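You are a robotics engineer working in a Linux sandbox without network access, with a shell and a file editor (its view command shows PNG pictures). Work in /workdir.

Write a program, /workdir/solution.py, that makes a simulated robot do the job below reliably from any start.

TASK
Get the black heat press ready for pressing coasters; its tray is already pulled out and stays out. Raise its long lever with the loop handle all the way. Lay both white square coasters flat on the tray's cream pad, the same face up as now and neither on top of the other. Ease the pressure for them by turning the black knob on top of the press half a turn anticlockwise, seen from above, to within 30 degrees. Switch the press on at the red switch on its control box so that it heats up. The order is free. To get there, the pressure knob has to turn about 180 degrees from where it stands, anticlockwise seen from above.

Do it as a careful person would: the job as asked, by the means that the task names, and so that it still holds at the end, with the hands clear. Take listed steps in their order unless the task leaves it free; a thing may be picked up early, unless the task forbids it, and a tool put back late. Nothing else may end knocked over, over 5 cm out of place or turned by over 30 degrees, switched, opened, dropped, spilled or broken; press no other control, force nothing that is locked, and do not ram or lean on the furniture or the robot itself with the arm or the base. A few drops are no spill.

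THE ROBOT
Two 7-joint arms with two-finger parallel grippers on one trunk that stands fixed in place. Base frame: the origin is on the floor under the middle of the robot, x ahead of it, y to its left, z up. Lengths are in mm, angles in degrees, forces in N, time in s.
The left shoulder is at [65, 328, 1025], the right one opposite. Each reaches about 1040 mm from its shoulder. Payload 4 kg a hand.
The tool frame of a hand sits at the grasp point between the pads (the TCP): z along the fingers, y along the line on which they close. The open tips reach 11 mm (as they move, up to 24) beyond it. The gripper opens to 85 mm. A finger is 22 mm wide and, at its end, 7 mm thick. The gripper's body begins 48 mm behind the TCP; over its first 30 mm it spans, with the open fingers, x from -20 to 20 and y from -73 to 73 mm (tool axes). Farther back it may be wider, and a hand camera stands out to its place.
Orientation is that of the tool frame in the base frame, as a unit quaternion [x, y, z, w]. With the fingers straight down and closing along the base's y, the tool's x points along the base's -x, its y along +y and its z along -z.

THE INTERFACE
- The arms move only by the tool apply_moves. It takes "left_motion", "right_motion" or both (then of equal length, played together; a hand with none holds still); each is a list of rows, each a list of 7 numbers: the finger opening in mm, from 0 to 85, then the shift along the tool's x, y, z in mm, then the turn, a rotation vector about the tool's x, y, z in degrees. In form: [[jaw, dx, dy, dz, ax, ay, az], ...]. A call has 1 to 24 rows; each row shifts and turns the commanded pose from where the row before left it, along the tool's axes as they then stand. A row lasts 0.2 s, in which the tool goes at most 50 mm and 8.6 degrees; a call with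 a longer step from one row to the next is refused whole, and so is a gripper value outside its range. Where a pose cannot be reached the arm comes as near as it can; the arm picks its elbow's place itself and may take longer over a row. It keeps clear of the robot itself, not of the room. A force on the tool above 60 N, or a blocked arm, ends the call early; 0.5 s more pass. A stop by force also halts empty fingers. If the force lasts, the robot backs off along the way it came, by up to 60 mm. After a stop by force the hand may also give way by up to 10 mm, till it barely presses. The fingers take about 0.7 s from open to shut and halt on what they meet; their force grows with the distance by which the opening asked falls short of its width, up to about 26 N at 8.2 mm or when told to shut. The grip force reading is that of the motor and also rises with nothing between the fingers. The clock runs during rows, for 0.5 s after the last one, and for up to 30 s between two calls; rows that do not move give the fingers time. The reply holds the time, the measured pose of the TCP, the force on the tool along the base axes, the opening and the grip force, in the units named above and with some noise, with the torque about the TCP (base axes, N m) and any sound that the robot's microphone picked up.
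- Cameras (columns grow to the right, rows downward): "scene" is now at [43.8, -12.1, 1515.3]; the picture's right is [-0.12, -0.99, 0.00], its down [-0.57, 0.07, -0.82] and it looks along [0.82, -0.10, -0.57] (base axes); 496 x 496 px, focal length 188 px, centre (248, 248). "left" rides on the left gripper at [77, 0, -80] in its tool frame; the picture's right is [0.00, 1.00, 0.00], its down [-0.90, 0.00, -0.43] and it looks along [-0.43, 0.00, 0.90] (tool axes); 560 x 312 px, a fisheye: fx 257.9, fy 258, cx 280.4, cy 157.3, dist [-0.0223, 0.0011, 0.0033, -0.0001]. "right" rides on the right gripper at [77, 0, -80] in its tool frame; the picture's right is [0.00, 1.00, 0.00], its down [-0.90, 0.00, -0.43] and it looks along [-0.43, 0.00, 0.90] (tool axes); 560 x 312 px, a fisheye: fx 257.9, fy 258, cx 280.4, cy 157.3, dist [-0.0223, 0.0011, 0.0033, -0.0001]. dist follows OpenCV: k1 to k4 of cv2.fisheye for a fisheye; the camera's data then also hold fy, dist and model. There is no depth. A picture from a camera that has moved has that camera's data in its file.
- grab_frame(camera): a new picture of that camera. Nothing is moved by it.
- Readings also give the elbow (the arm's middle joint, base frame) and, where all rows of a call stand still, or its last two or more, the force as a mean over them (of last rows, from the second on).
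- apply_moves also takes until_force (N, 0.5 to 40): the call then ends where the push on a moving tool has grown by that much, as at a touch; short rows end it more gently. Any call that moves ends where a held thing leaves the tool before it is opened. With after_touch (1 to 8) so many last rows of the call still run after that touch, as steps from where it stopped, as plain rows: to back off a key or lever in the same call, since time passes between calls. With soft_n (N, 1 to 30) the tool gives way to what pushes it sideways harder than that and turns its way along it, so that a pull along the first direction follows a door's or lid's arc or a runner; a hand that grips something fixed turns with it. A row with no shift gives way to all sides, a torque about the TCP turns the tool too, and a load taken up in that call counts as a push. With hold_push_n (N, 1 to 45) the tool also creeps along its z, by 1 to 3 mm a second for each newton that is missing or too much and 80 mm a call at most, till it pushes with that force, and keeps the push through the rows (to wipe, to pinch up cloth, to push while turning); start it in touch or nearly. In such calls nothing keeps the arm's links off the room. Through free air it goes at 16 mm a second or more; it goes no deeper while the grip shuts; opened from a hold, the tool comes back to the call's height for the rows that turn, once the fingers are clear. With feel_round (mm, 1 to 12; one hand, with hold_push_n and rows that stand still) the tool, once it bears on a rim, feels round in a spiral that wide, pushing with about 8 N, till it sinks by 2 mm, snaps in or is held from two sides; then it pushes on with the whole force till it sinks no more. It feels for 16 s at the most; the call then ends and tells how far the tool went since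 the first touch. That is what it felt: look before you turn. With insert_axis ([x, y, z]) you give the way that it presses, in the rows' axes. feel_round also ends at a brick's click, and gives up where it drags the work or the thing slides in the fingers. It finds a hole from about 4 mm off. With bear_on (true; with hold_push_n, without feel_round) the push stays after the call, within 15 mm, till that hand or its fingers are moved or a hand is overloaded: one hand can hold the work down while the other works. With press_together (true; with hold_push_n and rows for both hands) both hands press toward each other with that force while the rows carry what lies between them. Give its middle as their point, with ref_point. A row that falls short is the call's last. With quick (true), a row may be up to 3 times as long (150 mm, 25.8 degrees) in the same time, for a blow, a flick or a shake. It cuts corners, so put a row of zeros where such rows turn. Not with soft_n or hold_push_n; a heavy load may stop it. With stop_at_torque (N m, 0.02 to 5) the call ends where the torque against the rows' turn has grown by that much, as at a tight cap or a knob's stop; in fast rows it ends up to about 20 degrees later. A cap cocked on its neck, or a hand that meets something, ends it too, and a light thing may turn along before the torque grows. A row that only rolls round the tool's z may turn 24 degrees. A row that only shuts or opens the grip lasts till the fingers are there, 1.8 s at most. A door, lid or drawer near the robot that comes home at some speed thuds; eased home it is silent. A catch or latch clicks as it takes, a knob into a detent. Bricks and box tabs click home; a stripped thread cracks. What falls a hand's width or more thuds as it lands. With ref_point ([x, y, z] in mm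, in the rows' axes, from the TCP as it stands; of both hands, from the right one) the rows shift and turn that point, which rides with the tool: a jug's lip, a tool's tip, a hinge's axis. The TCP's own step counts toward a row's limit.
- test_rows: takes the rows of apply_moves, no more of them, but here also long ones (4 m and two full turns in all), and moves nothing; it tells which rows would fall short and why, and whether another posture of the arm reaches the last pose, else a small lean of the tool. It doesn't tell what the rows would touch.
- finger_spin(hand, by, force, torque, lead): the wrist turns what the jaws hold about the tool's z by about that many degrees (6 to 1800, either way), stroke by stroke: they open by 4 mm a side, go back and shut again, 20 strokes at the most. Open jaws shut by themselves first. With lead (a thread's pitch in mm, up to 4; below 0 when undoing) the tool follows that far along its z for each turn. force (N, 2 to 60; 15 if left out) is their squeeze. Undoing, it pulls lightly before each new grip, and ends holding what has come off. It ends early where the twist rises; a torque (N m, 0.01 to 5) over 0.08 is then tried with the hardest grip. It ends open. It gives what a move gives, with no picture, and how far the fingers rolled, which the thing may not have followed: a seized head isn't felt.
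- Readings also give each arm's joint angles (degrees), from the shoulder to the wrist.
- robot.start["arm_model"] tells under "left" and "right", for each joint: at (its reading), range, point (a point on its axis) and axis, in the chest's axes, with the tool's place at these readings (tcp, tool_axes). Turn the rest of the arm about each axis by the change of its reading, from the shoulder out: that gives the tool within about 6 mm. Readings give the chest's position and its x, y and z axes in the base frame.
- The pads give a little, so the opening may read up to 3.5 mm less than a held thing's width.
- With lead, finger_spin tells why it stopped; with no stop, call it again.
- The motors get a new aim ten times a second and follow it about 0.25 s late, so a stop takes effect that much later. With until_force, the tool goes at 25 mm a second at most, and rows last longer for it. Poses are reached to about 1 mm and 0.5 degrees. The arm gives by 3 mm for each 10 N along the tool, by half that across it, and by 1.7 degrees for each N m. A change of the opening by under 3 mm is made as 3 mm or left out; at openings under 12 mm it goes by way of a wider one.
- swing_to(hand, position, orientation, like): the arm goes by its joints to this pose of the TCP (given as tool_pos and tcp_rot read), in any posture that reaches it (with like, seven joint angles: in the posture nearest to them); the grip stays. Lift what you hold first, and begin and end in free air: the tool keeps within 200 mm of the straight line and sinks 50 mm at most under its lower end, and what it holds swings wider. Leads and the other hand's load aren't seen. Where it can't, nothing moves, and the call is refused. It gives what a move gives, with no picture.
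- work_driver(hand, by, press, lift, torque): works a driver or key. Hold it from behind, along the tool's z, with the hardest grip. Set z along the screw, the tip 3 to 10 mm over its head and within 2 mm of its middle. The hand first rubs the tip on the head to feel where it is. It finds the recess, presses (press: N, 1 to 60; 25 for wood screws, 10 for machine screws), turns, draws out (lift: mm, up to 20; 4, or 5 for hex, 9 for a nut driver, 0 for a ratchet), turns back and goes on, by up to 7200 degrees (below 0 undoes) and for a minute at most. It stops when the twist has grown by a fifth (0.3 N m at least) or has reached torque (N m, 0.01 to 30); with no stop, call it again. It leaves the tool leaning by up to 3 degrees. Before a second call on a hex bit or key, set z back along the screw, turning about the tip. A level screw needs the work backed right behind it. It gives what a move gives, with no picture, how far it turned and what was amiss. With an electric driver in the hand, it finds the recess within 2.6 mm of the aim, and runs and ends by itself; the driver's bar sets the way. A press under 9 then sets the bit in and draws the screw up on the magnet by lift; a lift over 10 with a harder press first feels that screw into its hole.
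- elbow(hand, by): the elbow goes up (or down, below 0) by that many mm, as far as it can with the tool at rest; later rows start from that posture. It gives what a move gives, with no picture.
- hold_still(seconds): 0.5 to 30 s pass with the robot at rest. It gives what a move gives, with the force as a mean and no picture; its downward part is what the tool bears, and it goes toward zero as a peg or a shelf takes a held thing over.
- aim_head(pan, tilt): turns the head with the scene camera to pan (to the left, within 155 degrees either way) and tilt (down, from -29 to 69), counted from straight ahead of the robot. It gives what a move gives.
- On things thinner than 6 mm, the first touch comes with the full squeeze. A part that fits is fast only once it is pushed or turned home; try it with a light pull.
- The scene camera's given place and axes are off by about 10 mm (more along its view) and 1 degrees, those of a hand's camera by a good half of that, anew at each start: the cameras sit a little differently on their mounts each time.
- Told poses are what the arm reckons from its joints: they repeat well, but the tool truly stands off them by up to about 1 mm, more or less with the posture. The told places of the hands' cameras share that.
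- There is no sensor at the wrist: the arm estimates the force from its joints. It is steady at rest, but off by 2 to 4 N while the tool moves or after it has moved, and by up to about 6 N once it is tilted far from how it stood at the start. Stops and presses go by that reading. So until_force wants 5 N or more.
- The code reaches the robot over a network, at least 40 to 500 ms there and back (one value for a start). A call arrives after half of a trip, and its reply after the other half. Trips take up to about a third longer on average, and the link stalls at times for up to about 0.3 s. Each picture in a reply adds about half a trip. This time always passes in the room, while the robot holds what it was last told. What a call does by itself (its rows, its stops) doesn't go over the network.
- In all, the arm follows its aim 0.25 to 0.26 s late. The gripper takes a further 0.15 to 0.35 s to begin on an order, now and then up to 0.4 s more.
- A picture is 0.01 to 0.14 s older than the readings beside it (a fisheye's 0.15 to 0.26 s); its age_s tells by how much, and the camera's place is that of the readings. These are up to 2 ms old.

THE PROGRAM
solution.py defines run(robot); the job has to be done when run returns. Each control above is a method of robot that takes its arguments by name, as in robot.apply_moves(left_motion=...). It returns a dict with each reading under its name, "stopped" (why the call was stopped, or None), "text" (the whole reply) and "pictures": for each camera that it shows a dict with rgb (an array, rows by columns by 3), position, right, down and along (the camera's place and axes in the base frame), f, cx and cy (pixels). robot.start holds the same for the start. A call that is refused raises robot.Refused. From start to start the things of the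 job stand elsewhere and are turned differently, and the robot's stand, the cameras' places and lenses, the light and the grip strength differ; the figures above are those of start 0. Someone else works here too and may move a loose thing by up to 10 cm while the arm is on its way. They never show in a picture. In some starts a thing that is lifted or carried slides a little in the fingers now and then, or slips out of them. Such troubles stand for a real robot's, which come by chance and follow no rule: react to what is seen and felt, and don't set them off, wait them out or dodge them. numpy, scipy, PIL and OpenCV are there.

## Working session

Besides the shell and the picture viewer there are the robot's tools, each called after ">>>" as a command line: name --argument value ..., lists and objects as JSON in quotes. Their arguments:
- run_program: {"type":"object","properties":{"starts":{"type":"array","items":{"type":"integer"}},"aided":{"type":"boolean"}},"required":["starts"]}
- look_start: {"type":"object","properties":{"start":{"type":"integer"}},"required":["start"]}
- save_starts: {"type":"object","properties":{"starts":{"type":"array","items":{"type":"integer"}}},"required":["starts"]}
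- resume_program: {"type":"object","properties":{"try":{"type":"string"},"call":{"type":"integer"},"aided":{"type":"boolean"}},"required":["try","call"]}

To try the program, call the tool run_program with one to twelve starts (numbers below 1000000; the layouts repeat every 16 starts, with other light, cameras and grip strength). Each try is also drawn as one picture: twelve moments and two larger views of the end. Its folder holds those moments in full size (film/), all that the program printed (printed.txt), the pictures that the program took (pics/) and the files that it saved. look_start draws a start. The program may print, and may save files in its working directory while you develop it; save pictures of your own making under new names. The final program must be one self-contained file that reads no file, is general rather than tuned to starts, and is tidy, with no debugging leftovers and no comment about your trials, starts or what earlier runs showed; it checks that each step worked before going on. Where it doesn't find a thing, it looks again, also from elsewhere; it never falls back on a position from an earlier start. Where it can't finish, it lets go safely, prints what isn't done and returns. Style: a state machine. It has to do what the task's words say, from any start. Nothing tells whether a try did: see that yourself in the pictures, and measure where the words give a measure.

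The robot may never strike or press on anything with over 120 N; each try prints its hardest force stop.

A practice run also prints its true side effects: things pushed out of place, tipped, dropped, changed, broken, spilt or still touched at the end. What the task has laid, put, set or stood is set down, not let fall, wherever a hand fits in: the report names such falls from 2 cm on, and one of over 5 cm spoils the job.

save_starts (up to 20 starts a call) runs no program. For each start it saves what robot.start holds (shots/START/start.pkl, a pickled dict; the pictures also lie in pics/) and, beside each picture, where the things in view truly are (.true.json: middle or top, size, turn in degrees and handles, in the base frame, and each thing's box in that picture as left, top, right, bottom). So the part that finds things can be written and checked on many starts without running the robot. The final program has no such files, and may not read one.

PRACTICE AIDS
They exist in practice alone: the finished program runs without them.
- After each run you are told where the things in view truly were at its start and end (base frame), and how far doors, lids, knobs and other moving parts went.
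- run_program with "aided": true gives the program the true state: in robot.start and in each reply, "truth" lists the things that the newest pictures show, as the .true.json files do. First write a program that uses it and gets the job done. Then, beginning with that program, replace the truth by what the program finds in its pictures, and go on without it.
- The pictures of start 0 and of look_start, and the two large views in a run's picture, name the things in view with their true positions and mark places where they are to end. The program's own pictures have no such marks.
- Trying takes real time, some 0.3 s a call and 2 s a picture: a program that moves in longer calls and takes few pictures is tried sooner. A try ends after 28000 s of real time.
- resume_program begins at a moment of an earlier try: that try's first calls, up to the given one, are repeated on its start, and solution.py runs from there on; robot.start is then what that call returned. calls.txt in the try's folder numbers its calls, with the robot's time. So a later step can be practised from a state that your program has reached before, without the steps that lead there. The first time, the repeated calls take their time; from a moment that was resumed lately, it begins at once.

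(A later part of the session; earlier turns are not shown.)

```bash
cd /workdir/dev; cat src/80_job.py; cat hooks.py dev.sh mk.sh
```

```text
# ---------------------------------------------------------------------------- the job

# Places for the hand: position, axes and, where the arm swings there, its posture.
OVER_PAD = ((30, 45, 300), tool(0, 80, 90), (-28, 40, -75, 80, 40, 86, 95))
ROUND_PAD = [((-20, 0, 130), tool(0, 90, 10)), ((-20, -15, 110), tool(0, 90, 90)),
             ((-60, -30, 220), tool(0, 85, 180)), ((-45, 0, 95), tool(0, 60, 180)),
             ((50, 0, 190), tool(0, 45, 180))]
BESIDE_TRAY = ((130, 200, 220), tool(-5, 60, 90), (-22, 40, -88, 102, 60, 56, 48))
OVER_TABLE = [((165, 245, 85), tool(-5, 90, 90)), ((150, 240, 10), tool(-5, 80, 90)),
              ((110, 235, 60), tool(-20, 60, 90)), ((130, 270, 150), tool(0, 90, 90))]
BEFORE_DISPLAY = ((80, -80, 218), tool(-35, 30, 110), (-49, 48, -82, 119, 125, 44, -25))
BEFORE_SWITCH = ((100, -200, 140), tool(-12, 15, 90))
LEVER_POSTURES = np.array([(-15, 80, -98, 126, 163, 63, 0), (-43, 59, -104, 95, 115, 17, -52)])
KNOB_POSTURE = (0, 65, -74, 60, 120, 50, -60)

KNOB_GOAL = 180.0
KNOB_YAWS = (-56.0, -15.0)      # between which the hand is clear of the lever and the control box
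PAD_SPOTS = [np.array([u, v, THICKNESS]) for u, v in ((50, -64), (35, 64), (-45, -64), (-40, 64))]
PAD_ROOM = (115.0, 130.0)       # half the size of the part of the pad where coasters belong
TRIES = 4


class State(Enum):
    FIND_PRESS = auto()
    MEASURE_PRESS = auto()
    RAISE_LEVER = auto()
    TURN_KNOB = auto()
    CHECK_PAD = auto()
    FIND_COASTER = auto()
    SLIDE_COASTER = auto()
    PICK_COASTER = auto()
    LAY_COASTER = auto()
    SWITCH_ON = auto()
    REVIEW = auto()
    DONE = auto()


class Job:
    """Each state is the method of its name, which returns the next state."""

    def __init__(self, robot):
        self.robot = robot
        self.hand = Hand(robot)
        self.failures = Counter()
        self.lever = 0.0
        self.arrow = None
        self.knob_turned = 0.0
        self.table_edge = None
        self.on_pad = []
        self.coaster = None
        self.pinch = None
        self.slides = 0

    # ------------------------------------------------------------------------ the press

    def find_press(self):
        frame = find_pad(self.robot.grab_frame(camera="scene")["pictures"]["scene"])
        if frame is None:
            raise Trouble("the press's pad is not in sight")
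        self.hand.frame = frame
        return State.MEASURE_PRESS

    def measure_press(self):
        hand = self.hand
        hand.swing(*OVER_PAD)
        pictures = [hand.look().picture]
        hand.frame, _ = measure_pad(pictures, hand.frame, hand.mount, reaches=(70, 20))
        for pose in ROUND_PAD:
            hand.go(*pose)
            pictures.append(hand.look().picture)
        hand.frame, hand.mount = measure_pad(pictures, hand.frame, hand.mount, reaches=(25, 8, 4))
        return State.RAISE_LEVER

    # ------------------------------------------------------------------------ the lever

    @staticmethod
    def lever_pose(angle, stand_off=0.0):
        """The fingers above and below the loop's near bar, or that far in front of it."""
        return lever_point(angle, -LOOP_HALF_WIDTH - 3 - stand_off, LOOP_RADIUS), tool(0, 0, 90 + LEVER_SLOPE + angle)

    def lever_arc(self, start, end, stand_off=0.0):
        return [self.lever_pose(angle, stand_off) for angle in np.linspace(start, end, int(abs(end - start) / 2.5) + 2)[1:]]

    def face_lever(self):
        share = np.clip(self.lever / LEVER_TRAVEL, 0, 1)
        self.hand.go(*BESIDE_TRAY[:2], jaw=OPEN)
        self.hand.swing(*self.lever_pose(self.lever, 95), np.array([1 - share, share]) @ LEVER_POSTURES)

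    def read_lever(self):
        """Measures the lever's angle, looking first where it was last known to be."""
        for guess in (self.lever, LEVER_TRAVEL / 2, LEVER_TRAVEL, 0.0):
            self.hand.follow(self.lever_arc(self.lever, guess, 95), jaw=OPEN)
            angle = lever_angle(self.hand.look())
            self.lever = guess if angle is None else angle
            if angle is not None:
                return
        raise Trouble("the lever's loop is not in sight")

    def raise_lever(self):
        hand = self.hand
        self.face_lever()
        self.read_lever()
        if self.lever < LEVER_TRAVEL - 2:
            hand.go(*self.lever_pose(self.lever, 60), jaw=55)
            hand.go(*self.lever_pose(self.lever), step=15)
            hand.grip(28)
            if self.lever < LEVER_TRAVEL - 8:
                hand.follow(self.lever_arc(self.lever, LEVER_TRAVEL - 7))
            for force in (15, 25, 35):
                hand.feel(self.lever_arc(self.lever_reached(), LEVER_TRAVEL + 5), step=1.5, force=force)
                if self.lever_reached() > LEVER_TRAVEL + 0.5:
                    break
            self.lever = min(self.lever_reached(), LEVER_TRAVEL)
            hand.grip(55)
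            hand.go(*self.lever_pose(self.lever, 95), step=25)
            self.read_lever()
        if self.lever < LEVER_TRAVEL - 2:
            raise Trouble(f"the lever stands at {self.lever:.0f} of {LEVER_TRAVEL:.0f} degrees")
        return State.TURN_KNOB

    def lever_reached(self):
        """The angle round the lever's pivot at which the hand is."""
        return heading((self.hand.position - LEVER_PIVOT)[1:]) - LEVER_SLOPE

    # ------------------------------------------------------------------------ the knob

    @staticmethod
    def knob_pose(top, yaw, stand_off=0.0):
        """The fingers on either side of the knob, or drawn back and up from it."""
        axes = tool(yaw, 22, 180)
        return top - 8 * Z + stand_off * (0.3 * Z - axes[:, 2]), axes

    def read_knob(self):
        """Follows the arrow on the knob's label; returns the label's middle, or None if not seen."""
        seen = find_knob(self.hand.look())
        if seen is None:
            return None
        top, arrow = seen
        self.knob_turned += 0.0 if self.arrow is None else wrap(arrow - self.arrow)
        self.arrow = arrow
        return top

    def turn_knob(self):
        hand = self.hand
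        hand.swing(*self.knob_pose(KNOB_TOP, -45, 70), KNOB_POSTURE)
        for yaw, stand_off in ((-45, 70), (-30, 50), (-55, 100)):
            hand.go(*self.knob_pose(KNOB_TOP, yaw, stand_off), jaw=OPEN)
            top = self.read_knob()
            if top is not None:
                break
        else:
            raise Trouble("the knob's label is not in sight")
        hand.go(*self.knob_pose(top, KNOB_YAWS[0], 50))
        for _ in range(14):
            if abs(KNOB_GOAL - self.knob_turned) < 8:
                break
            self.knob_stroke(top)
        hand.go(*self.knob_pose(top, heading(hand.axes[:, 2]), 70), step=20)
        if abs(KNOB_GOAL - self.knob_turned) > 15:
            raise Trouble(f"the knob has turned by {self.knob_turned:.0f} of {KNOB_GOAL:.0f} degrees")
        hand.go((200, -80, 400), tool(-35, 30, 150))
        return State.CHECK_PAD

    def knob_stroke(self, top):
        """Grips the knob, turns it toward the goal as far as the hand has room, and lets go."""
        hand = self.hand
        start = KNOB_YAWS[0] if self.knob_turned < KNOB_GOAL else np.mean(KNOB_YAWS)
        hand.go(*self.knob_pose(top, start), step=15)
        hand.grip(0)
        if not 55 < hand.gap < 76 or self.read_knob() is None:
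            raise Trouble("the fingers are not on the knob")
        end = np.clip(start + 1.1 * (KNOB_GOAL - self.knob_turned), *KNOB_YAWS)
        hand.follow([self.knob_pose(top, yaw) for yaw in np.linspace(start, end, 10)[1:]])
        hand.grip(OPEN)
        if self.read_knob() is None:
            raise Trouble("the knob's label is not in sight")

    # ------------------------------------------------------------------------ the coasters

    def check_pad(self):
        self.hand.grip(OPEN)
        self.hand.swing(*OVER_PAD)
        self.on_pad = find_coasters(self.hand.look(), np.array([25, 0, THICKNESS]), 150, 145)
        return State.SWITCH_ON if len(self.on_pad) >= 2 else State.FIND_COASTER

    def pick_place(self, coaster):
        """Where a coaster has to lie for picking: over the table's edge, but safely balanced."""
        return np.array([self.table_edge + 13, np.clip(coaster.middle[1], 265, 295), coaster.middle[2]])

    def find_coaster(self):
        hand = self.hand
        if hand.position[1] < PAD_WIDTH / 2:
            hand.go(*BESIDE_TRAY[:2])
        for pose in OVER_TABLE:
            hand.go(*pose, jaw=OPEN)
            view = hand.look()
            self.table_edge = self.table_edge or find_table_edge(view)
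            found = find_coasters(view, np.array([245, 210, TABLE + THICKNESS]), 100, 130)
            if found and self.table_edge:
                break
        else:
            raise Trouble("no coaster is in sight beside the press")
        self.coaster = min(found, key=lambda c: np.abs(c.middle - self.pick_place(c)) @ (1, 2.5, 0))
        off = self.coaster.middle - self.pick_place(self.coaster)
        return State.PICK_COASTER if abs(off[0]) < 4.5 and abs(off[1]) < 12 else State.SLIDE_COASTER

    def look_again(self, coaster):
        """The same coaster as the hand camera sees it now; None if it is not near its old place."""
        found = find_coasters(self.hand.look(), coaster.middle, 24, 24, least_match=1.1)
        return found[0] if found else None

    def slide_coaster(self):
        """Draws the coaster toward the table's edge with the shut fingertips on its top."""
        hand, coaster = self.hand, self.coaster
        self.slides += 1
        if self.slides > 12:
            raise Trouble("a coaster does not follow the finger")
        own_axes = turn(Z, coaster.yaw)
        wanted = np.array([min(coaster.middle[0] + 4, 255), max(coaster.middle[1], 208), coaster.middle[2]])
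        spot = coaster.middle + own_axes @ np.clip((wanted - coaster.middle) @ own_axes, -36, 36)
        axes = tool(-15, 62, 90)
        contact = spot - tip_offset(axes, -Z)
        hand.go(contact + 70 * Z - 20 * U, axes, jaw=0)
        hand.go(contact + 10 * Z, step=20)
        self.look_again(coaster)
        if not hand.feel([(contact - 12 * Z, axes)], step=2, force=7):
            raise Trouble("the finger met nothing")
        press = dict(hold_push_n=7, insert_axis=(-Z @ axes).tolist())
        hand.play(hand.still(3), **press)
        self.look_again(coaster)
        shift = self.pick_place(coaster) - coaster.middle
        shift[0] = max(shift[0], self.table_edge + 12 - spot[0])
        hand.play(hand.rows([(hand.position + shift, hand.axes)], step=4), **press)
        self.look_again(Coaster(coaster.middle + shift, coaster.yaw))
        hand.follow([(hand.position + 15 * Z, axes)], step=5)
        hand.go(hand.position + 60 * Z, axes)
        return State.FIND_COASTER

    def pick_coaster(self):
        hand = self.hand
        pinch = Pinch(self.coaster, self.table_edge)
        edge = pinch.far_edge
        under, axes = pinch.pose(edge, 18, slope=4)
        hand.go(under + 80 * Z, turn(V, 32) @ axes, jaw=45)
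        self.look_again(self.coaster)
        hand.go(under - 40 * U + 20 * Z, turn(V, 12) @ axes)
        self.look_again(self.coaster)
        hand.go(under - 40 * U, axes, step=20)
        hand.go(under, axes, step=8)
        hand.follow([pinch.pose(edge, 18, slope=14)], step=4)
        hand.grip(0)
        if not 2.5 < hand.gap < 10:
            raise Trouble("the fingers missed the coaster")
        hand.follow([pinch.pose(edge + 6 * Z, 20)], step=4)
        self.pinch = pinch
        return State.LAY_COASTER

    def lay_coaster(self):
        hand, pinch = self.hand, self.pinch
        spot = next(spot for spot in PAD_SPOTS if all(np.linalg.norm(spot - c.middle) > 120 for c in self.on_pad))
        swivel, tilt, height = 25.0, 42.0, 18.0
        forward = turn(Z, swivel) @ U
        edge = spot + pinch.half_span * forward - THICKNESS * Z
        hand.follow([pinch.pose(pinch.far_edge * (1, 1, 0) + height * Z, tilt),
                     pinch.pose(np.array([175, 215, height]), tilt),
                     pinch.pose(edge + height * Z, tilt, swivel=swivel)], step=25)
        hand.go(*pinch.pose(edge + 10 * Z, tilt, swivel=swivel))
        hand.look()
        hand.feel([pinch.pose(edge - 1 * Z, tilt, swivel=swivel)], step=1.5, force=6)
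        self.pinch = None
        hand.grip(20)
        hand.follow([pinch.pose(edge, tilt, slope, 20, swivel) for slope in (36, 33, 30)])
        hand.grip(30)
        hand.follow([pinch.pose(edge, tilt, slope, 30, swivel) for slope in (25, 21, 17)])
        hand.follow([(hand.position - 40 * forward, hand.axes)], step=3)
        hand.go(hand.position + 120 * Z)
        return State.CHECK_PAD

    # ------------------------------------------------------------------------ the switch

    def switch_on(self):
        hand = self.hand
        hand.swing(*BEFORE_DISPLAY)
        for force in (15, 28, 40, None):
            if display_is_lit(hand.look()):
                return State.REVIEW
            if force is None:
                raise Trouble("the display stays dark")
            hand.go(*BEFORE_SWITCH, jaw=OPEN)
            rocker = find_switch(hand.look())
            if rocker is None:
                raise Trouble("the red switch is not in sight")
            axes = BEFORE_SWITCH[1]
            contact = rocker + 9 * Z - V - tip_offset(axes, U) * (1, 0, 1) - axes[1, 2] * finger_reach(0) * V
            hand.go(contact - 60 * U, axes, jaw=0)
            hand.go(contact - 14 * U, axes, step=15)
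            hand.feel([(contact + 14 * U, axes)], step=2, force=force, then=[[0, 0, 0, -5, 0, 0, 0]] * 2)
            hand.go(contact - 70 * U, axes)
            hand.go(*BEFORE_DISPLAY[:2], jaw=OPEN)

    def review(self):
        self.face_lever()
        self.read_lever()
        self.hand.swing(*OVER_PAD)
        self.hand.look()
        return State.DONE


def run(robot):
    job, state = Job(robot), State.FIND_PRESS
    while state is not State.DONE:
        try:
            state = getattr(job, state.name.lower())()
        except (Trouble, robot.Refused) as trouble:
            print(state.name, trouble)
            return

# ---- dev hooks
np.set_printoptions(precision=1,suppress=True,linewidth=220)
DEBUG=1
_N=[0]
def log(*a):
    with open('log.txt','a') as f: print(*a,file=f)
class _Spy:
    def __init__(s,r): s._r=r; s.start=r.start; s.Refused=r.Refused; s.job=None
    def __getattr__(s,n):
        f=getattr(s._r,n)
        def g(**k):
            import sys
            fr=sys._getframe(1); who=[]
            while fr:
                if fr.f_code.co_name in dir(Job) and not fr.f_code.co_name.startswith('_'): who.append('%s:%d'%(fr.f_code.co_name,fr.f_lineno))
                fr=fr.f_back
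            l=f(**k); _N[0]+=1; F=_H[0].frame
            if n=='grab_frame': log(_N[0],who[:1],'PIC',k); return l
            R=F.axes.T@Rotation.from_quat(l['right_tcp_rot']).as_matrix()
            extra=[x[:170] for x in l['text'].split('\n') if not x.startswith(('left_','right_','chest','head ','time_s','pictures')) and 'joints allow' not in x]
            log(_N[0],who[:1],n[:5],len(k.get('right_motion',[])),'t',l['time_s'],F.from_base(l['right_tool_pos']),'yp',round(heading(R[:,2])),round(np.degrees(np.arcsin(-R[2,2]))),'F',np.array(l['right_wrist_force'])@F.axes,'T',round(float(np.linalg.norm(l['right_torque'])),2),'g',l['right_finger_gap'],'q',[round(x) for x in l['right_joint angles']],*extra)
            return l
        return g
_H=[None]; _init=Hand.__init__
def _i(s,r): _init(s,r); _H[0]=s
Hand.__init__=_i
def _wrap(name):
    f=globals()[name]
    def g(*a,**k):
        r=f(*a,**k); log('   ',name,'->',r); return r
    globals()[name]=g
for _n in('find_pad','measure_pad','lever_angle','find_knob','find_switch','display_is_lit','find_table_edge'): _wrap(_n)
_run=run
def run(robot): _run(_Spy(robot))
#!/bin/bash
cd /workdir/dev; ./mk.sh; cat sol.py hooks.py $1 > ../solution.py; python3 -m py_compile ../solution.py
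#!/bin/bash
cd /workdir/dev; cat src/*.py > sol.py
```

```bash
cd /workdir; ls runs | tail -8; cat dev/util.py dev/sheet.py; cut -c1-200 runs/016_start16/log.txt | tail -42; cat runs/016_start16/calls.txt | tail -50 | cut -c1-120
```

```text
015_start22
015_start23
015_start24
015_start25
015_start26
015_start27
015_start28
016_start16
import pickle,json,numpy as np,cv2,glob,re
np.set_printoptions(precision=1,suppress=True,linewidth=170)
def pic(f):
    f=f[:-4] if f.endswith('.png') else f
    c=json.load(open(f+'.json')); c['rgb']=cv2.imread(f+'.png')[:,:,::-1].copy()
    for k in('position','right','down','along','dist'):
        if k in c: c[k]=np.array(c[k])
    return c
def true_origin(s): return np.array([513.8,-243.0,812]) if s%16 in(2,7,14) else np.array([548.9,-278.45,812])
def pics(run,cam='right'): return [pic(f) for f in sorted(glob.glob(f'/workdir/runs/{run}/pics/*_{cam}.png'))]
RUNS=[16,17,19,20,21,22,23,24,25,26,27,28]
def views(s):
    import sol
    o,y,m=pickle.load(open(f'/workdir/dev/cal/cal{s}.pkl','rb'))
    return [sol.View(p,sol.Frame(o,y),m) for p in pics(f'015_start{s}')]
import sys,cv2,numpy as np,os
def sheet(files,out,cols=2,scale=1.0,rot=False):
    ims=[]
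    for f in files:
        im=cv2.imread(f)
        if rot: im=im[::-1,::-1].copy()
        im=cv2.resize(im,None,fx=scale,fy=scale,interpolation=cv2.INTER_CUBIC)
        cv2.putText(im,os.path.basename(f)[:-4],(5,18),0,0.55,(0,255,0),1); ims.append(im)
    H=max(i.shape[0] for i in ims);W=max(i.shape[1] for i in ims)
    ims=[cv2.copyMakeBorder(i,0,H-i.shape[0],0,W-i.shape[1],cv2.BORDER_CONSTANT) for i in ims]
    while len(ims)%cols: ims.append(np.zeros_like(ims[0]))
    cv2.imwrite(out,np.vstack([np.hstack(ims[i:i+cols]) for i in range(0,len(ims),cols)]))
if __name__=='__main__':
    sheet(sys.argv[5:],sys.argv[1],int(sys.argv[2]),float(sys.argv[3]),sys.argv[4]=='r')
56 ['read_knob:641'] PIC {'camera': 'right'}
    find_knob -> (array([ 375.5, -218. ,  346. ]), 24.399324353736247)
57 ['knob_stroke:679'] apply 10 t 109.3 [ 374.  -217.7  339.3] yp -16 22 F [3.2 0.7 3.7] T 0.78 g 69.6 q [-12, 65, -69, 34, 44, 33, 17]
58 ['knob_stroke:680'] apply 1 t 111.6 [ 374.  -217.7  339. ] yp -16 22 F [1.6 1.6 0.3] T 0.56 g 85.0 q [-12, 65, -69, 34, 44, 33, 17]
59 ['read_knob:641'] PIC {'camera': 'right'}
    find_knob -> (array([ 375., -218.,  346.]), 64.78148064636461)
60 ['knob_stroke:674'] apply 7 t 114.5 [ 375.2 -217.2  335.6] yp -55 22 F [1.1 2.3 0.2] T 0.58 g 85.0 q [20, 56, 4, 33, 45, 36, -54]
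61 ['knob_stroke:674'] apply 2 t 115.7 [ 375.5 -217.2  337.4] yp -56 22 F [ 2.   2.3 -0.4] T 0.58 g 85.0 q [20, 56, 4, 32, 45, 37, -54]
62 ['knob_stroke:675'] apply 1 t 117.7 [ 375.3 -217.5  337.4] yp -56 22 F [2.2 2.6 1.7] T 0.69 g 63.3 q [20, 56, 4, 32, 45, 38, -54]
63 ['read_knob:641'] PIC {'camera': 'right'}
    find_knob -> (array([ 375.5, -218. ,  346. ]), 63.986153886473495)
64 ['knob_stroke:679'] apply 10 t 120.9 [ 374.7 -217.6  337.4] yp -28 22 F [-0.6  1.3  0.6] T 0.69 g 63.3 q [-4, 55, -36, 43, 36, 21, -8]
65 ['knob_stroke:680'] apply 1 t 122.3 [ 375.  -217.1  338.2] yp -28 22 F [ 0.6 -0.1  0.4] T 0.49 g 84.7 q [-4, 55, -36, 43, 36, 20, -8]
66 ['read_knob:641'] PIC {'camera': 'right'}
    find_knob -> (array([ 375., -218.,  346.]), 91.53023725741754)
67 ['turn_knob:664'] apply 5 t 124.4 [ 316.9 -187.5  384.9] yp -28 22 F [ 1.2  1.8 -0.8] T 0.43 g 84.7 q [-10, 43, -37, 58, 34, 18, -10]
68 ['turn_knob:667'] apply 5 t 126.2 [200.9 -79.8 400.6] yp -35 30 F [0.5 2.6 1.6] T 0.61 g 84.7 q [-12, 21, -35, 83, 42, 24, -5]
69 ['check_pad:687'] apply 1 t 127.2 [200.7 -79.8 399.7] yp -35 30 F [1.  2.1 1. ] T 0.54 g 84.7 q [-12, 21, -35, 83, 42, 24, -5]
70 ['check_pad:688'] swing 0 t 133.3 [ 29.5  44.7 299.4] yp -1 80 F [-0.1  0.6  0.7] T 0.12 g 84.7 q [-31, 34, -75, 72, 32, 87, 97]
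71 ['check_pad:689'] PIC {'camera': 'right'}
   cand [-78.5  99.5] 0.0 1.7 True
   cand [163. -97.] 0.0 1.68 True
72 ['switch_on:789'] swing 0 t 141.5 [ 79.5 -80.4 218.1] yp -35 30 F [0.3 2.  1.6] T 0.36 g 84.7 q [-50, 48, -82, 119, 125, 44, -25]
73 ['switch_on:791'] PIC {'camera': 'right'}
    display_is_lit -> False
74 ['switch_on:795'] apply 6 t 143.9 [ 101.3 -199.4  139.4] yp -12 14 F [-0.4  1.8  1.2] T 0.57 g 84.7 q [-59, 80, -77, 98, 166, 3, 5]
75 ['switch_on:796'] PIC {'camera': 'right'}
    find_switch -> [ 193.  -211.8  124.4]
76 ['switch_on:801'] apply 2 t 145.4 [ 106.5 -207.5  133.4] yp -12 15 F [-0.2  3.5 -0.3] T 0.77 g 2.1 q [-58, 80, -76, 95, 166, 1, 5]
77 ['switch_on:802'] apply 5 t 147.2 [ 152.1 -208.7  132.9] yp -12 15 F [-0.   2.1  0.7] T 0.57 g 0.0 q [-52, 81, -76, 91, 152, 4, 18]
78 ['switch_on:803'] apply 17 t 151.6 [ 160.  -206.8  135.4] yp -12 15 F [ 0.1  2.2 -0.4] T 0.61 g 0.0 q [-51, 82, -77, 90, 152, 5, 19] a touch in row 14; it went on from row 16 heard: click
79 ['switch_on:804'] apply 3 t 152.9 [  96.9 -207.4  132.5] yp -12 15 F [-0.4  2.5  1.4] T 0.5 g 0.0 q [-60, 81, -76, 96, 151, 2, 20]
80 ['switch_on:805'] apply 6 t 154.9 [ 79.5 -80.1 218.8] yp -35 30 F [0.1 3.  0.6] T 0.63 g 85.0 q [-50, 55, -89, 120, 124, 52, -19]
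81 ['switch_on:791'] PIC {'camera': 'right'}
    display_is_lit -> True
82 ['face_lever:592'] apply 9 t 157.9 [128.5 200.5 220.4] yp -5 60 F [-0.   0.7  2.2] T 0.23 g 85.0 q [-22, 45, -94, 102, 66, 62, 45]
83 ['face_lever:593'] swing 0 t 163.2 [227.   33.3 490.8] yp 0 0 F [ 0.6  1.5 -0.1] T 0.79 g 85.0 q [-40, 29, -63, 96, 70, -24, -31]
84 ['read_lever:598'] apply 2 t 164.3 [226.9  33.2 491.8] yp 0 0 F [0.1 2.4 0.3] T 0.92 g 85.0 q [-40, 29, -63, 96, 70, -24, -31]
85 ['read_lever:599'] PIC {'camera': 'right'}
    lever_angle -> 75.5
86 ['review:810'] swing 0 t 172.4 [ 29.8  44.7 299.7] yp -2 80 F [ 0.8  1.8 -1.4] T 0.25 g 85.0 q [-31, 35, -76, 72, 33, 87, 96]
87 ['review:811'] PIC {'camera': 'right'}
38 77.6 s apply_moves
39 79.7 s apply_moves
40 80.0 s grab_frame
41 82.7 s apply_moves
42 84.7 s apply_moves
43 85.0 s grab_frame
44 88.0 s apply_moves
45 89.7 s apply_moves
46 90.0 s grab_frame
47 92.7 s apply_moves
48 94.7 s apply_moves
49 95.0 s grab_frame
50 97.9 s apply_moves
51 100.2 s apply_moves
52 100.4 s grab_frame
53 103.2 s apply_moves
54 104.3 s apply_moves
55 106.1 s apply_moves
56 106.4 s grab_frame
57 109.3 s apply_moves
58 111.6 s apply_moves
59 111.8 s grab_frame
60 114.5 s apply_moves
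61 115.7 s apply_moves
62 117.7 s apply_moves
63 118.0 s grab_frame
64 120.9 s apply_moves
65 122.3 s apply_moves
66 122.5 s grab_frame
67 124.4 s apply_moves
68 126.2 s apply_moves
69 127.2 s apply_moves
70 133.3 s swing_to
71 133.5 s grab_frame
72 141.5 s swing_to
73 141.8 s grab_frame
74 143.9 s apply_moves
75 144.1 s grab_frame
76 145.4 s apply_moves
77 147.2 s apply_moves
78 151.6 s apply_moves
79 152.9 s apply_moves
80 154.9 s apply_moves
81 155.2 s grab_frame
82 157.9 s apply_moves
83 163.2 s swing_to
84 164.3 s apply_moves
85 164.6 s grab_frame
86 172.4 s swing_to
87 172.7 s grab_frame
```

```bash
cd /workdir/dev; sed -i 's/np.array(\[25, 0, THICKNESS\]), 150, 145)/np.array([25, 0, THICKNESS]), 150, 145, 2.2)/' src/80_job.py; ./dev.sh
```

```text
(no output)
```

>>> run_program --starts '[16]'

```text
start 16: the program ran to its end; ended at 334 s after 171 calls; force stops 0; side effects: none; picture: runs/017_start16/film.png
truly, at the start (base frame, mm): heat press lever middle [704.0, 98.0, 1115.0], turned to -0.0 degrees (shut 0.0, open 75.0); blank coaster middle [509.0, 78.0, 722.0], turned -45.0 degrees; heat press pad top [549.0, -278.0, 812.0], turned -45.0 degrees; blank coaster middle [624.0, 28.0, 722.0], turned -41.0 degrees; pressure knob middle [969.0, -170.0, 1145.0], turned to -0.0 degrees (shut -270.0, open 270.0); red power switch middle [839.0, -292.0, 937.0], turned to -0.0 degrees (shut 0.0, open 22.0); pearl vinyl roll middle [545.0, 401.0, 1018.0], turned -45.0 degrees; roll end cap middle [413.0, 269.0, 908.0], turned -45.0 degrees; opal vinyl roll middle [582.0, 365.0, 1021.0], turned -45.0 degrees; pale vinyl roll middle [541.0, 398.0, 965.0], turned -45.0 degrees; roll end cap middle [451.0, 233.0, 909.0], turned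 -45.0 degrees; bronze vinyl roll middle [577.0, 361.0, 965.0], turned -45.0 degrees; glitter gold vinyl roll middle [529.0, 385.0, 908.0], turned -45.0 degrees; satin black vinyl roll middle [634.0, 302.0, 1027.0], turned -45.0 degrees; roll end cap middle [555.0, 140.0, 1027.0], turned -45.0 degrees; glitter purple vinyl roll middle [567.0, 350.0, 909.0], turned -45.0 degrees
truly, at the end (base frame, mm): heat press lever middle [797.0, 4.0, 1259.0], turned to 74.9 degrees (shut 0.0, open 75.0); blank coaster middle [629.0, -283.0, 814.0], turned -23.0 degrees; heat press pad top [549.0, -278.0, 812.0], turned -45.0 degrees; blank coaster middle [530.0, -199.0, 814.0], turned -21.0 degrees; pressure knob middle [969.0, -170.0, 1145.0], turned to -177.3 degrees (shut -270.0, open 270.0); red power switch middle [839.0, -291.0, 938.0], turned to 22.0 degrees (shut 0.0, open 22.0); pearl vinyl roll middle [545.0, 401.0, 1018.0], turned -45.0 degrees; roll end cap middle [413.0, 269.0, 908.0], turned -45.0 degrees; opal vinyl roll middle [582.0, 365.0, 1021.0], turned -45.0 degrees; pale vinyl roll middle [541.0, 398.0, 965.0], turned -45.0 degrees; roll end cap middle [451.0, 233.0, 909.0], turned -45.0 degrees; bronze vinyl roll middle [577.0, 361.0, 965.0], turned -45.0 degrees; glitter gold vinyl roll middle [529.0, 385.0, 908.0], turned -45.0 degrees; satin black vinyl roll middle [634.0, 302.0, 1027.0], turned -45.0 degrees; roll end cap middle [555.0, 140.0, 1027.0], turned -45.0 degrees; glitter purple vinyl roll middle [567.0, 350.0, 909.0], turned -45.0 degrees
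truly, parts that move: heat press lever turns from 0 (shut) to 75 (open) degrees: -0 at the start, -0 to 75 on the way, 74.9 at the end; pressure knob turns from -270 (shut) to 270 (open) degrees: -0 at the start, -177.7 to 0.4 on the way, -177.3 at the end; red power switch turns from 0 (shut) to 22 (open) degrees: -0 at the start, -0 to 22 on the way, 22 at the end; heat press tray slides from 0 (shut) to 310 (open) mm: 310 at the start, 310 to 310 on the way, 310 at the end; heat press start key slides from 0 (shut) to 2 (open) mm: -0 at the start, -0 to -0 on the way, -0 at the end; heat press plus key slides from 0 (shut) to 2 (open) mm: -0 at the start, -0 to -0 on the way, -0 at the end; toggle link turns from -3 (shut) to 140 (open) degrees: -0 at the start, -0 to 132.8 on the way, 132.7 at the end; heat press swing arm turns from 0 (shut) to 46 (open) degrees: 0 at the start, 0 to 0 on the way, -0 at the end
```

```bash
cd /workdir; sed -n '/check_pad/,$p' runs/017_start16/log.txt | cut -c1-190 | sed 's/apply //; s/{.camera.: .right.}//' | head -120; ls runs/017_start16/pics | tr '\n' ' '
```

```text
66 ['check_pad:687'] 1 t 120.6 [199.4 -80.  400.7] yp -35 30 F [0.8 0.1 1.5] T 0.5 g 84.7 q [-15, 22, -39, 82, 45, 25, -6]
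67 ['check_pad:688'] swing 0 t 126.7 [ 29.8  45.2 299.8] yp 1 80 F [2.1 2.3 0.3] T 0.36 g 84.7 q [-30, 34, -75, 72, 32, 87, 97]
68 ['check_pad:689'] PIC 
69 ['find_coaster:699'] 7 t 130.0 [129.5 199.7 219.5] yp -6 60 F [-0.8  0.1 -0.1] T 0.22 g 84.7 q [-18, 26, -69, 102, 40, 42, 64]
70 ['find_coaster:701'] 5 t 131.9 [165.8 244.7  84.5] yp -70 90 F [0.1 1.  1.7] T 0.17 g 84.7 q [13, 51, -52, 75, 40, 73, 63]
71 ['find_coaster:702'] PIC 
   edge [157.] [0.44999998807907104]
    find_table_edge -> 157.17706481344936
   cand [221.5 281. ] 0.0 3.49 True
   cand [268. 164.] 4.5 2.45 True
72 ['slide_coaster:729'] 5 t 135.0 [199.6 282.5   9. ] yp -15 62 F [ 0.8  2.1 -0.8] T 0.21 g 0.0 q [28, 43, -27, 105, 76, 25, 7]
73 ['slide_coaster:730'] 5 t 136.8 [220.8 283.  -53.2] yp -15 62 F [ 0.4 -0.9  0.6] T 0.29 g 0.0 q [33, 50, -20, 102, 88, 21, -5]
74 ['look_again:715'] PIC 
   cand [221.5 281. ] 1.5 1.8 True
75 ['slide_coaster:732'] 11 t 140.1 [221.3 282.6 -63.5] yp -15 62 F [-0.   0.6  3.1] T 0.16 g 0.0 q [34, 52, -19, 102, 92, 21, -10] stopped in row 9 (right hand): the force on the tool
76 ['slide_coaster:735'] 3 t 141.4 [221.5 282.5 -63.6] yp -15 62 F [0.1 1.4 6.4] T 0.09 g 0.0 q [34, 52, -19, 102, 94, 21, -11]
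77 ['look_again:715'] PIC 
   cand [221.5 281. ] 1.5 1.6 True
78 ['slide_coaster:739'] 13 t 145.4 [171.4 282.6 -63.7] yp -15 61 F [1.3 0.9 6.7] T 0.24 g 0.0 q [31, 50, -23, 113, 111, 25, -30]
79 ['look_again:715'] PIC 
   cand [171.7 281. ] 1.5 1.63 True
80 ['slide_coaster:741'] 5 t 147.9 [169.4 282.9 -53.1] yp -15 62 F [-1.6  1.2  0.3] T 0.19 g 0.0 q [32, 48, -22, 112, 106, 23, -25]
81 ['slide_coaster:742'] 3 t 149.4 [169.3 282.7   6.5] yp -15 62 F [0.4 2.4 0.7] T 0.26 g 0.0 q [30, 40, -24, 111, 83, 22, -2]
82 ['find_coaster:701'] 5 t 151.8 [165.9 244.6  85.8] yp 84 90 F [1.3 0.3 0.5] T 0.06 g 85.0 q [15, 49, -48, 75, 36, 71, 66]
83 ['find_coaster:702'] PIC 
   cand [170.5 281. ] 0.0 3.4 True
   cand [268. 164.] 4.5 2.49 True
84 ['pick_coaster:750'] 7 t 155.9 [126.2 297.4  -4.9] yp -29 46 F [1.7 1.9 0.3] T 0.44 g 45.1 q [41, 46, -28, 127, 118, 54, -41]
85 ['look_again:715'] PIC 
   cand [170.5 281. ] 0.0 3.32 True
86 ['pick_coaster:752'] 4 t 158.3 [ 87.2 296.8 -63.5] yp -23 28 F [0.2 2.6 2.7] T 0.6 g 45.1 q [53, 73, -18, 139, 139, 97, -85]
87 ['look_again:715'] PIC 
   cand [170.5 281. ] 0.0 3.23 True
88 ['pick_coaster:754'] 3 t 160.4 [ 87.7 297.3 -83.8] yp -21 17 F [0.4 1.3 0.3] T 0.52 g 45.1 q [60, 86, -10, 134, 138, 111, -101]
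89 ['pick_coaster:755'] 6 t 162.4 [127.1 296.6 -83.7] yp -21 17 F [ 2.   2.7 -0.5] T 0.73 g 45.1 q [64, 82, -2, 129, 140, 99, -102]
90 ['pick_coaster:756'] 6 t 164.3 [129.4 297.3 -67.8] yp -21 17 F [-1.4  0.4  1.7] T 0.55 g 45.1 q [64, 79, -3, 131, 139, 98, -101]
91 ['pick_coaster:757'] 1 t 165.9 [130.6 297.1 -63.9] yp -21 16 F [1.1 2.1 7.3] T 0.64 g 5.6 q [64, 79, -3, 131, 139, 99, -102]
92 ['pick_coaster:760'] 4 t 167.5 [132.1 296.8 -55.8] yp -21 20 F [-0.4  2.5  2.6] T 0.62 g 5.2 q [63, 74, -3, 132, 141, 93, -97]
93 ['lay_coaster:770'] 24 t 173.2 [ 26.5 -56.7  81.8] yp -1 39 F [-0.6 -0.1  0.7] T 0.42 g 4.9 q [-58, 54, -60, 114, 176, -5, -3]
94 ['lay_coaster:773'] 2 t 174.4 [ 26.2 -57.4  73.2] yp -1 39 F [0.3 2.2 0.2] T 0.37 g 4.9 q [-58, 56, -60, 114, 176, -4, -2]
95 ['lay_coaster:774'] PIC 
96 ['lay_coaster:775'] 8 t 177.7 [ 25.8 -58.3  66.2] yp -1 39 F [3.  0.8 1.5] T 0.34 g 4.9 q [-58, 57, -59, 115, 164, -3, 12] stopped in row 8 (right hand): the force on the tool chang
97 ['lay_coaster:777'] 1 t 179.0 [ 26.  -57.7  65.3] yp -1 39 F [-0.4  2.3  0.1] T 0.32 g 19.9 q [-57, 56, -59, 114, 164, -4, 11]
98 ['lay_coaster:778'] 4 t 180.6 [ 19.9 -60.5  52.7] yp -1 39 F [-1.5  3.5  2.1] T 0.46 g 19.9 q [-58, 58, -59, 115, 165, -2, 13]
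99 ['lay_coaster:779'] 1 t 182.0 [ 20.1 -60.2  52.8] yp -1 39 F [-1.5  3.5  2. ] T 0.48 g 30.1 q [-58, 58, -59, 115, 165, -2, 13]
100 ['lay_coaster:780'] 4 t 183.6 [ 16.8 -62.2  35.9] yp -1 39 F [-0.5  0.3 -0.5] T 0.3 g 30.1 q [-58, 61, -58, 115, 165, -1, 14]
101 ['lay_coaster:781'] 15 t 187.4 [-19.4 -79.6  36.2] yp -1 39 F [-0.3  2.8 -0.1] T 0.38 g 30.1 q [-63, 60, -57, 115, 153, -6, 30]
102 ['lay_coaster:782'] 5 t 189.1 [-18.8 -79.4 156.6] yp -1 39 F [0.8 2.4 0.9] T 0.49 g 30.1 q [-64, 40, -56, 110, 147, -24, 22]
103 ['check_pad:687'] 1 t 191.1 [-18.9 -79.3 156.4] yp -1 39 F [0.8 2.3 0.8] T 0.48 g 84.7 q [-64, 41, -56, 110, 147, -24, 22]
104 ['check_pad:688'] swing 0 t 199.9 [ 29.8  45.2 299.7] yp 0 80 F [-0.5  1.8 -0.1] T 0.31 g 84.7 q [-30, 34, -74, 72, 32, 86, 98]
105 ['check_pad:689'] PIC 
   cand [ 53.5 -61. ] 22.5 3.06 True
106 ['find_coaster:699'] 7 t 203.3 [129.4 200.3 220.3] yp -5 60 F [0.2 0.6 0.3] T 0.11 g 84.7 q [-18, 26, -68, 102, 39, 42, 65]
107 ['find_coaster:701'] 5 t 205.1 [165.5 245.1  83.8] yp -160 90 F [0.6 0.5 1. ] T 0.21 g 84.7 q [13, 51, -53, 75, 41, 74, 63]
108 ['find_coaster:702'] PIC 
   cand [269.5 164. ] 4.5 2.47 True
109 ['slide_coaster:729'] 5 t 208.0 [231.3 200.1   8.8] yp -15 62 F [0.1 2.7 1.1] T 0.4 g 0.0 q [17, 47, -30, 98, 70, 25, 24]
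110 ['slide_coaster:730'] 5 t 209.8 [251.4 200.2 -51.5] yp -15 62 F [0.4 0.6 0.8] T 0.21 g 0.0 q [23, 53, -23, 95, 78, 20, 15]
111 ['look_again:715'] PIC 
   cand [268.  165.5] 4.5 1.45 False
112 ['slide_coaster:732'] 12 t 213.4 [250.7 200.2 -63.8] yp -15 62 F [-1.1  2.9  1.4] T 0.28 g 0.0 q [24, 54, -20, 95, 82, 18, 10] stopped in row 11 (right hand): the force on the tool
113 ['slide_coaster:735'] 3 t 214.7 [251.1 200.1 -63.9] yp -15 61 F [-1.5  3.6  6.8] T 0.38 g 0.0 q [24, 54, -20, 96, 83, 17, 9]
114 ['look_again:715'] PIC 
   cand [269.5 165.5] 4.5 1.27 False
115 ['slide_coaster:739'] 24 t 221.0 [191.6 269.7 -63.9] yp -15 61 F [ 3.5 -0.6  4.9] T 0.23 g 0.0 q [30, 50, -21, 109, 108, 23, -25]
116 ['slide_coaster:739'] 10 t 223.8 [165.9 300.4 -63.7] yp -15 61 F [2.6 1.8 8. ] T 0.38 g 0.0 q [32, 50, -25, 114, 112, 28, -32]
117 ['look_again:715'] PIC 
   cand [184.5 266.5] 6.0 1.25 False
118 ['slide_coaster:741'] 5 t 226.2 [164.  300.6 -53.5] yp -14 62 F [1.3 1.1 0.2] T 0.17 g 0.0 q [32, 48, -24, 113, 106, 25, -26]
119 ['slide_coaster:742'] 3 t 227.6 [164.5 301.    6.5] yp -15 62 F [ 2.5  1.4 -0.9] T 0.31 g 0.0 q [32, 40, -25, 112, 82, 24, -4]
120 ['find_coaster:701'] 5 t 230.0 [164.7 245.5  84.8] yp -25 90 F [1.1 2.3 1.6] T 0.22 g 85.0 q [13, 50, -51, 75, 39, 72, 64]
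121 ['find_coaster:702'] PIC 
   cand [182.5 266. ] 6.0 3.42 True
122 ['slide_coaster:729'] 5 t 233.3 [161.8 267.3   8.9] yp -15 62 F [-0.2  2.   1.8] T 0.17 g 0.0 q [29, 38, -22, 113, 84, 20, -2]
123 ['slide_coaster:730'] 5 t 235.1 [181.  267.4 -53.2] yp -15 62 F [-0.5  1.3  2. ] T 0.14 g 0.0 q [31, 48, -19, 110, 104, 20, -21]
124 ['look_again:715'] PIC 
   cand [182.5 266. ] 6.0 1.85 True
125 ['slide_coaster:732'] 11 t 238.5 [181.1 266.9 -63.5] yp -15 62 F [-0.2  2.1  6.3] T 0.51 g 0.0 q [30, 49, -21, 111, 109, 22, -26] stopped in row 10 (right hand): the force on the t
126 ['slide_coaster:735'] 3 t 239.8 [181.3 267.2 -63.7] yp -15 62 F [1.9 2.8 6.1] T 0.51 g 0.0 q [30, 50, -21, 111, 110, 22, -26]
127 ['look_again:715'] PIC 
   cand [182.5 266. ] 6.0 1.75 True
128 ['slide_coaster:739'] 4 t 242.0 [172.  267.2 -63.7] yp -15 62 F [5.2 1.2 6.6] T 0.38 g 0.0 q [29, 49, -22, 113, 113, 23, -29]
129 ['look_again:715'] PIC 
   cand [173.2 266. ] 6.0 1.79 True
130 ['slide_coaster:741'] 5 t 244.5 [169.  266.9 -52.2] yp -15 62 F [-0.8  1.3 -0.7] T 0.24 g 0.0 q [30, 47, -20, 112, 106, 21, -24]
131 ['slide_coaster:742'] 3 t 246.0 [168.6 267.5   7.6] yp -15 62 F [ 0.1  0.1 -1. ] T 0.13 g 0.0 q [27, 40, -24, 111, 82, 22, 1]
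132 ['find_coaster:701'] 5 t 248.3 [165.6 244.9  85.2] yp 65 90 F [ 2.   0.4 -0.2] T 0.38 g 84.7 q [14, 49, -48, 75, 36, 71, 66]
133 ['find_coaster:702'] PIC 
   cand [172. 266.] 6.0 3.49 True
134 ['pick_coaster:750'] 7 t 252.3 [126.5 281.5  -3.4] yp -29 46 F [ 0.8  3.3 -1.3] T 0.63 g 44.8 q [38, 46, -28, 128, 120, 53, -40]
135 ['look_again:715'] PIC 
   cand [172. 266.] 6.0 3.34 True
136 ['pick_coaster:752'] 4 t 254.8 [ 87.5 283.1 -64. ] yp -23 28 F [1.8 1.3 0.1] T 0.63 g 44.8 q [50, 74, -17, 140, 142, 98, -85]
137 ['look_again:715'] PIC 
   cand [172. 266.] 6.0 3.18 True
138 ['pick_coaster:754'] 3 t 256.9 [ 87.4 282.1 -83.4] yp -21 17 F [ 1.   0.  -0.1] T 0.5 g 44.8 q [57, 87, -10, 135, 141, 112, -101]
139 ['pick_coaster:755'] 6 t 258.9 [127.  283.  -83.4] yp -21 17 F [0.4 1.7 2.5] T 0.76 g 44.8 q [62, 82, -2, 130, 143, 100, -102]
140 ['pick_coaster:756'] 6 t 260.8 [130.4 281.9 -66.2] yp -21 17 F [0.5 1.6 0.7] T 0.58 g 44.8 q [61, 79, -2, 132, 142, 99, -101]
141 ['pick_coaster:757'] 1 t 262.4 [131.3 283.1 -63.1] yp -21 16 F [0.5 3.5 3.5] T 0.77 g 5.6 q [62, 80, -2, 131, 142, 100, -101]
142 ['pick_coaster:760'] 5 t 264.2 [132.  282.4 -53.7] yp -21 20 F [0.5 3.4 0.4] T 0.53 g 4.9 q [61, 74, -3, 134, 143, 94, -98]
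143 ['lay_coaster:770'] 18 t 268.9 [10.5 71.  84.9] yp -1 39 F [-0.4  2.6 -2.4] T 0.35 g 4.9 q [-55, 48, -64, 136, 175, 16, -10]
144 ['lay_coaster:773'] 2 t 270.1 [10.9 71.  76.4] yp -1 39 F [0.7 2.8 0.3] T 0.44 g 4.9 q [-54, 50, -63, 136, 176, 17, -10]
145 ['lay_coaster:774'] PIC 
146 ['lay_coaster:775'] 8 t 273.1 [10.4 70.6 68.3] yp -1 38 F [-0.7  1.9 -0.8] T 0.28 g 4.9 q [-56, 56, -68, 137, 161, 21, 9] stopped in row 8 (right hand): the force on the tool chang
147 ['lay_coaster:777'] 1 t 274.5 [10.4 70.7 68.2] yp -1 39 F [ 0.1  0.6 -0.5] T 0.16 g 19.9 q [-56, 55, -67, 136, 160, 20, 9]
148 ['lay_coaster:778'] 4 t 276.0 [ 4.6 67.4 55.5] yp -2 39 F [2.1 1.9 0.9] T 0.42 g 19.9 q [-56, 59, -67, 137, 158, 23, 14]
149 ['lay_coaster:779'] 1 t 277.4 [ 4.6 67.4 55.5] yp -2 39 F [2.  1.8 0.9] T 0.42 g 30.1 q [-56, 59, -67, 137, 158, 23, 14]
150 ['lay_coaster:780'] 4 t 278.9 [-0.  65.3 37.8] yp -1 39 F [-0.2  0.9  2. ] T 0.32 g 30.1 q [-58, 65, -68, 137, 155, 25, 22]
151 ['lay_coaster:781'] 15 t 282.7 [-36.4  49.3  37.7] yp -1 39 F [-1.1  2.6 -1.5] T 0.45 g 30.1 q [-66, 65, -68, 138, 153, 19, 29]
152 ['lay_coaster:782'] 5 t 284.6 [-36.4  48.7 157.6] yp -1 39 F [0.3 1.7 1.3] T 0.37 g 30.1 q [-75, 38, -76, 132, 140, -7, 24]
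153 ['check_pad:687'] 1 t 286.4 [-36.4  49.  157.4] yp -1 39 F [0.4 1.7 1.3] T 0.4 g 84.7 q [-75, 38, -76, 132, 140, -6, 24]
154 ['check_pad:688'] swing 0 t 293.1 [ 29.5  44.9 300.2] yp 0 80 F [-0.1 -0.4  0.3] T 0.21 g 84.7 q [-31, 35, -76, 72, 33, 87, 97]
155 ['check_pad:689'] PIC 
   cand [43.  69.5] 24.0 3.14 True
   cand [ 53.5 -61. ] 22.5 3.0 True
156 ['switch_on:789'] swing 0 t 301.4 [ 80.  -79.8 218.1] yp -35 30 F [0.9 0.5 0.4] T 0.41 g 84.7 q [-50, 48, -82, 119, 125, 43, -25]
157 ['switch_on:791'] PIC 
    display_is_lit -> False
158 ['switch_on:795'] 6 t 303.7 [  99.5 -200.5  139.4] yp -12 15 F [0.5 0.8 0.8] T 0.62 g 84.7 q [-60, 80, -77, 98, 166, 4, 5]
159 ['switch_on:796'] PIC 
000_left.json 000_left.png 000_right.json 000_right.png 000_scene.json 000_scene.png 001_scene.json 001_scene.png 004_right.json 004_right.png 006_right.json 006_right.png 009_right.json 009_right.png 011_right.json 011_right.png 014_right.json 014_right.png 016_right.json 016_right.png 022_right.json 022_right.png 038_right.json 038_right.png 042_right.json 042_right.png 047_right.json 047_right.png 050_right.json 050_right.png 054_right.json 054_right.png 058_right.json 058_right.png 062_right.json 062_right.png 065_right.json 065_right.png 069_right.json 069_right.png 073_right.json 073_right.png 076_right.json 076_right.png 080_right.json 080_right.png 086_right.json 086_right.png 090_right.json 090_right.png 094_right.json 094_right.png 097_right.json 097_right.png 100_right.json 100_right.png 104_right.json 104_right.png 107_right.json 107_right.png 109_right.json 109_right.png 119_right.json 119_right.png 131_right.json 131_right.png 134_right.json 134_right.png 137_right.json 137_right.png 141_right.json 141_right.png 144_right.json 144_right.png 149_right.json 149_right.png 152_right.json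 152_right.png 156_right.json 156_right.png 158_right.json 158_right.png 162_right.json 162_right.png 165_right.json 165_right.png 167_right.json 167_right.png 176_right.json 176_right.png 187_right.json 187_right.png 190_right.json 190_right.png 192_right.json 192_right.png 198_right.json 198_right.png 203_right.json 203_right.png 205_right.json 205_right.png 
```

View /workdir/runs/017_start16/film.png

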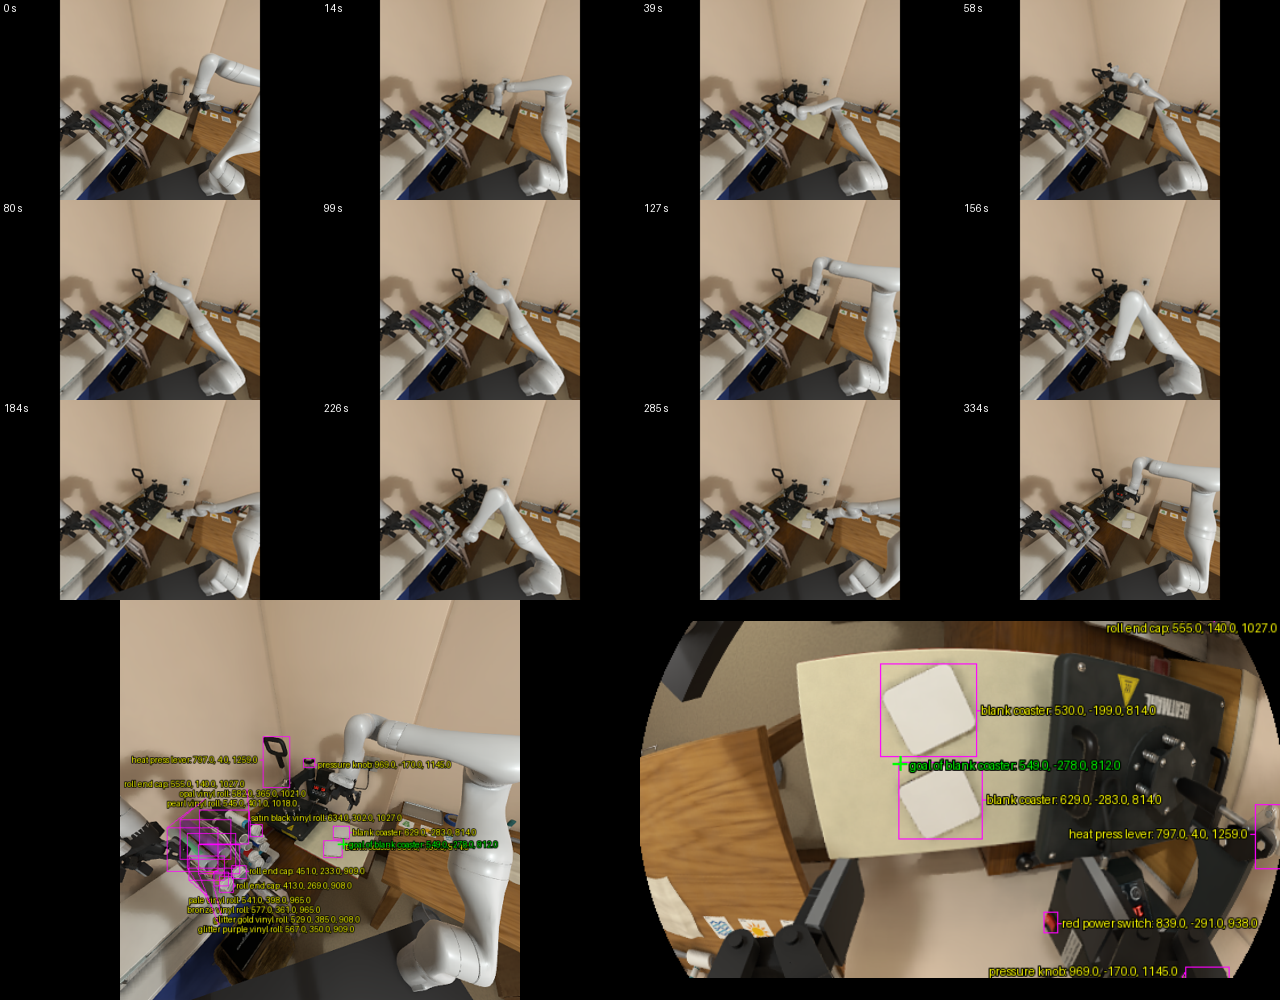

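```bash
cd /workdir/runs/017_start16/pics; python3 ../../../dev/sheet.py /workdir/dev/a.png 3 0.85 n 090_right.png 094_right.png 097_right.png 100_right.png 107_right.png 109_right.png 119_right.png 137_right.png 141_right.png 144_right.png 149_right.png 176_right.png
```

```text
(no output)
```

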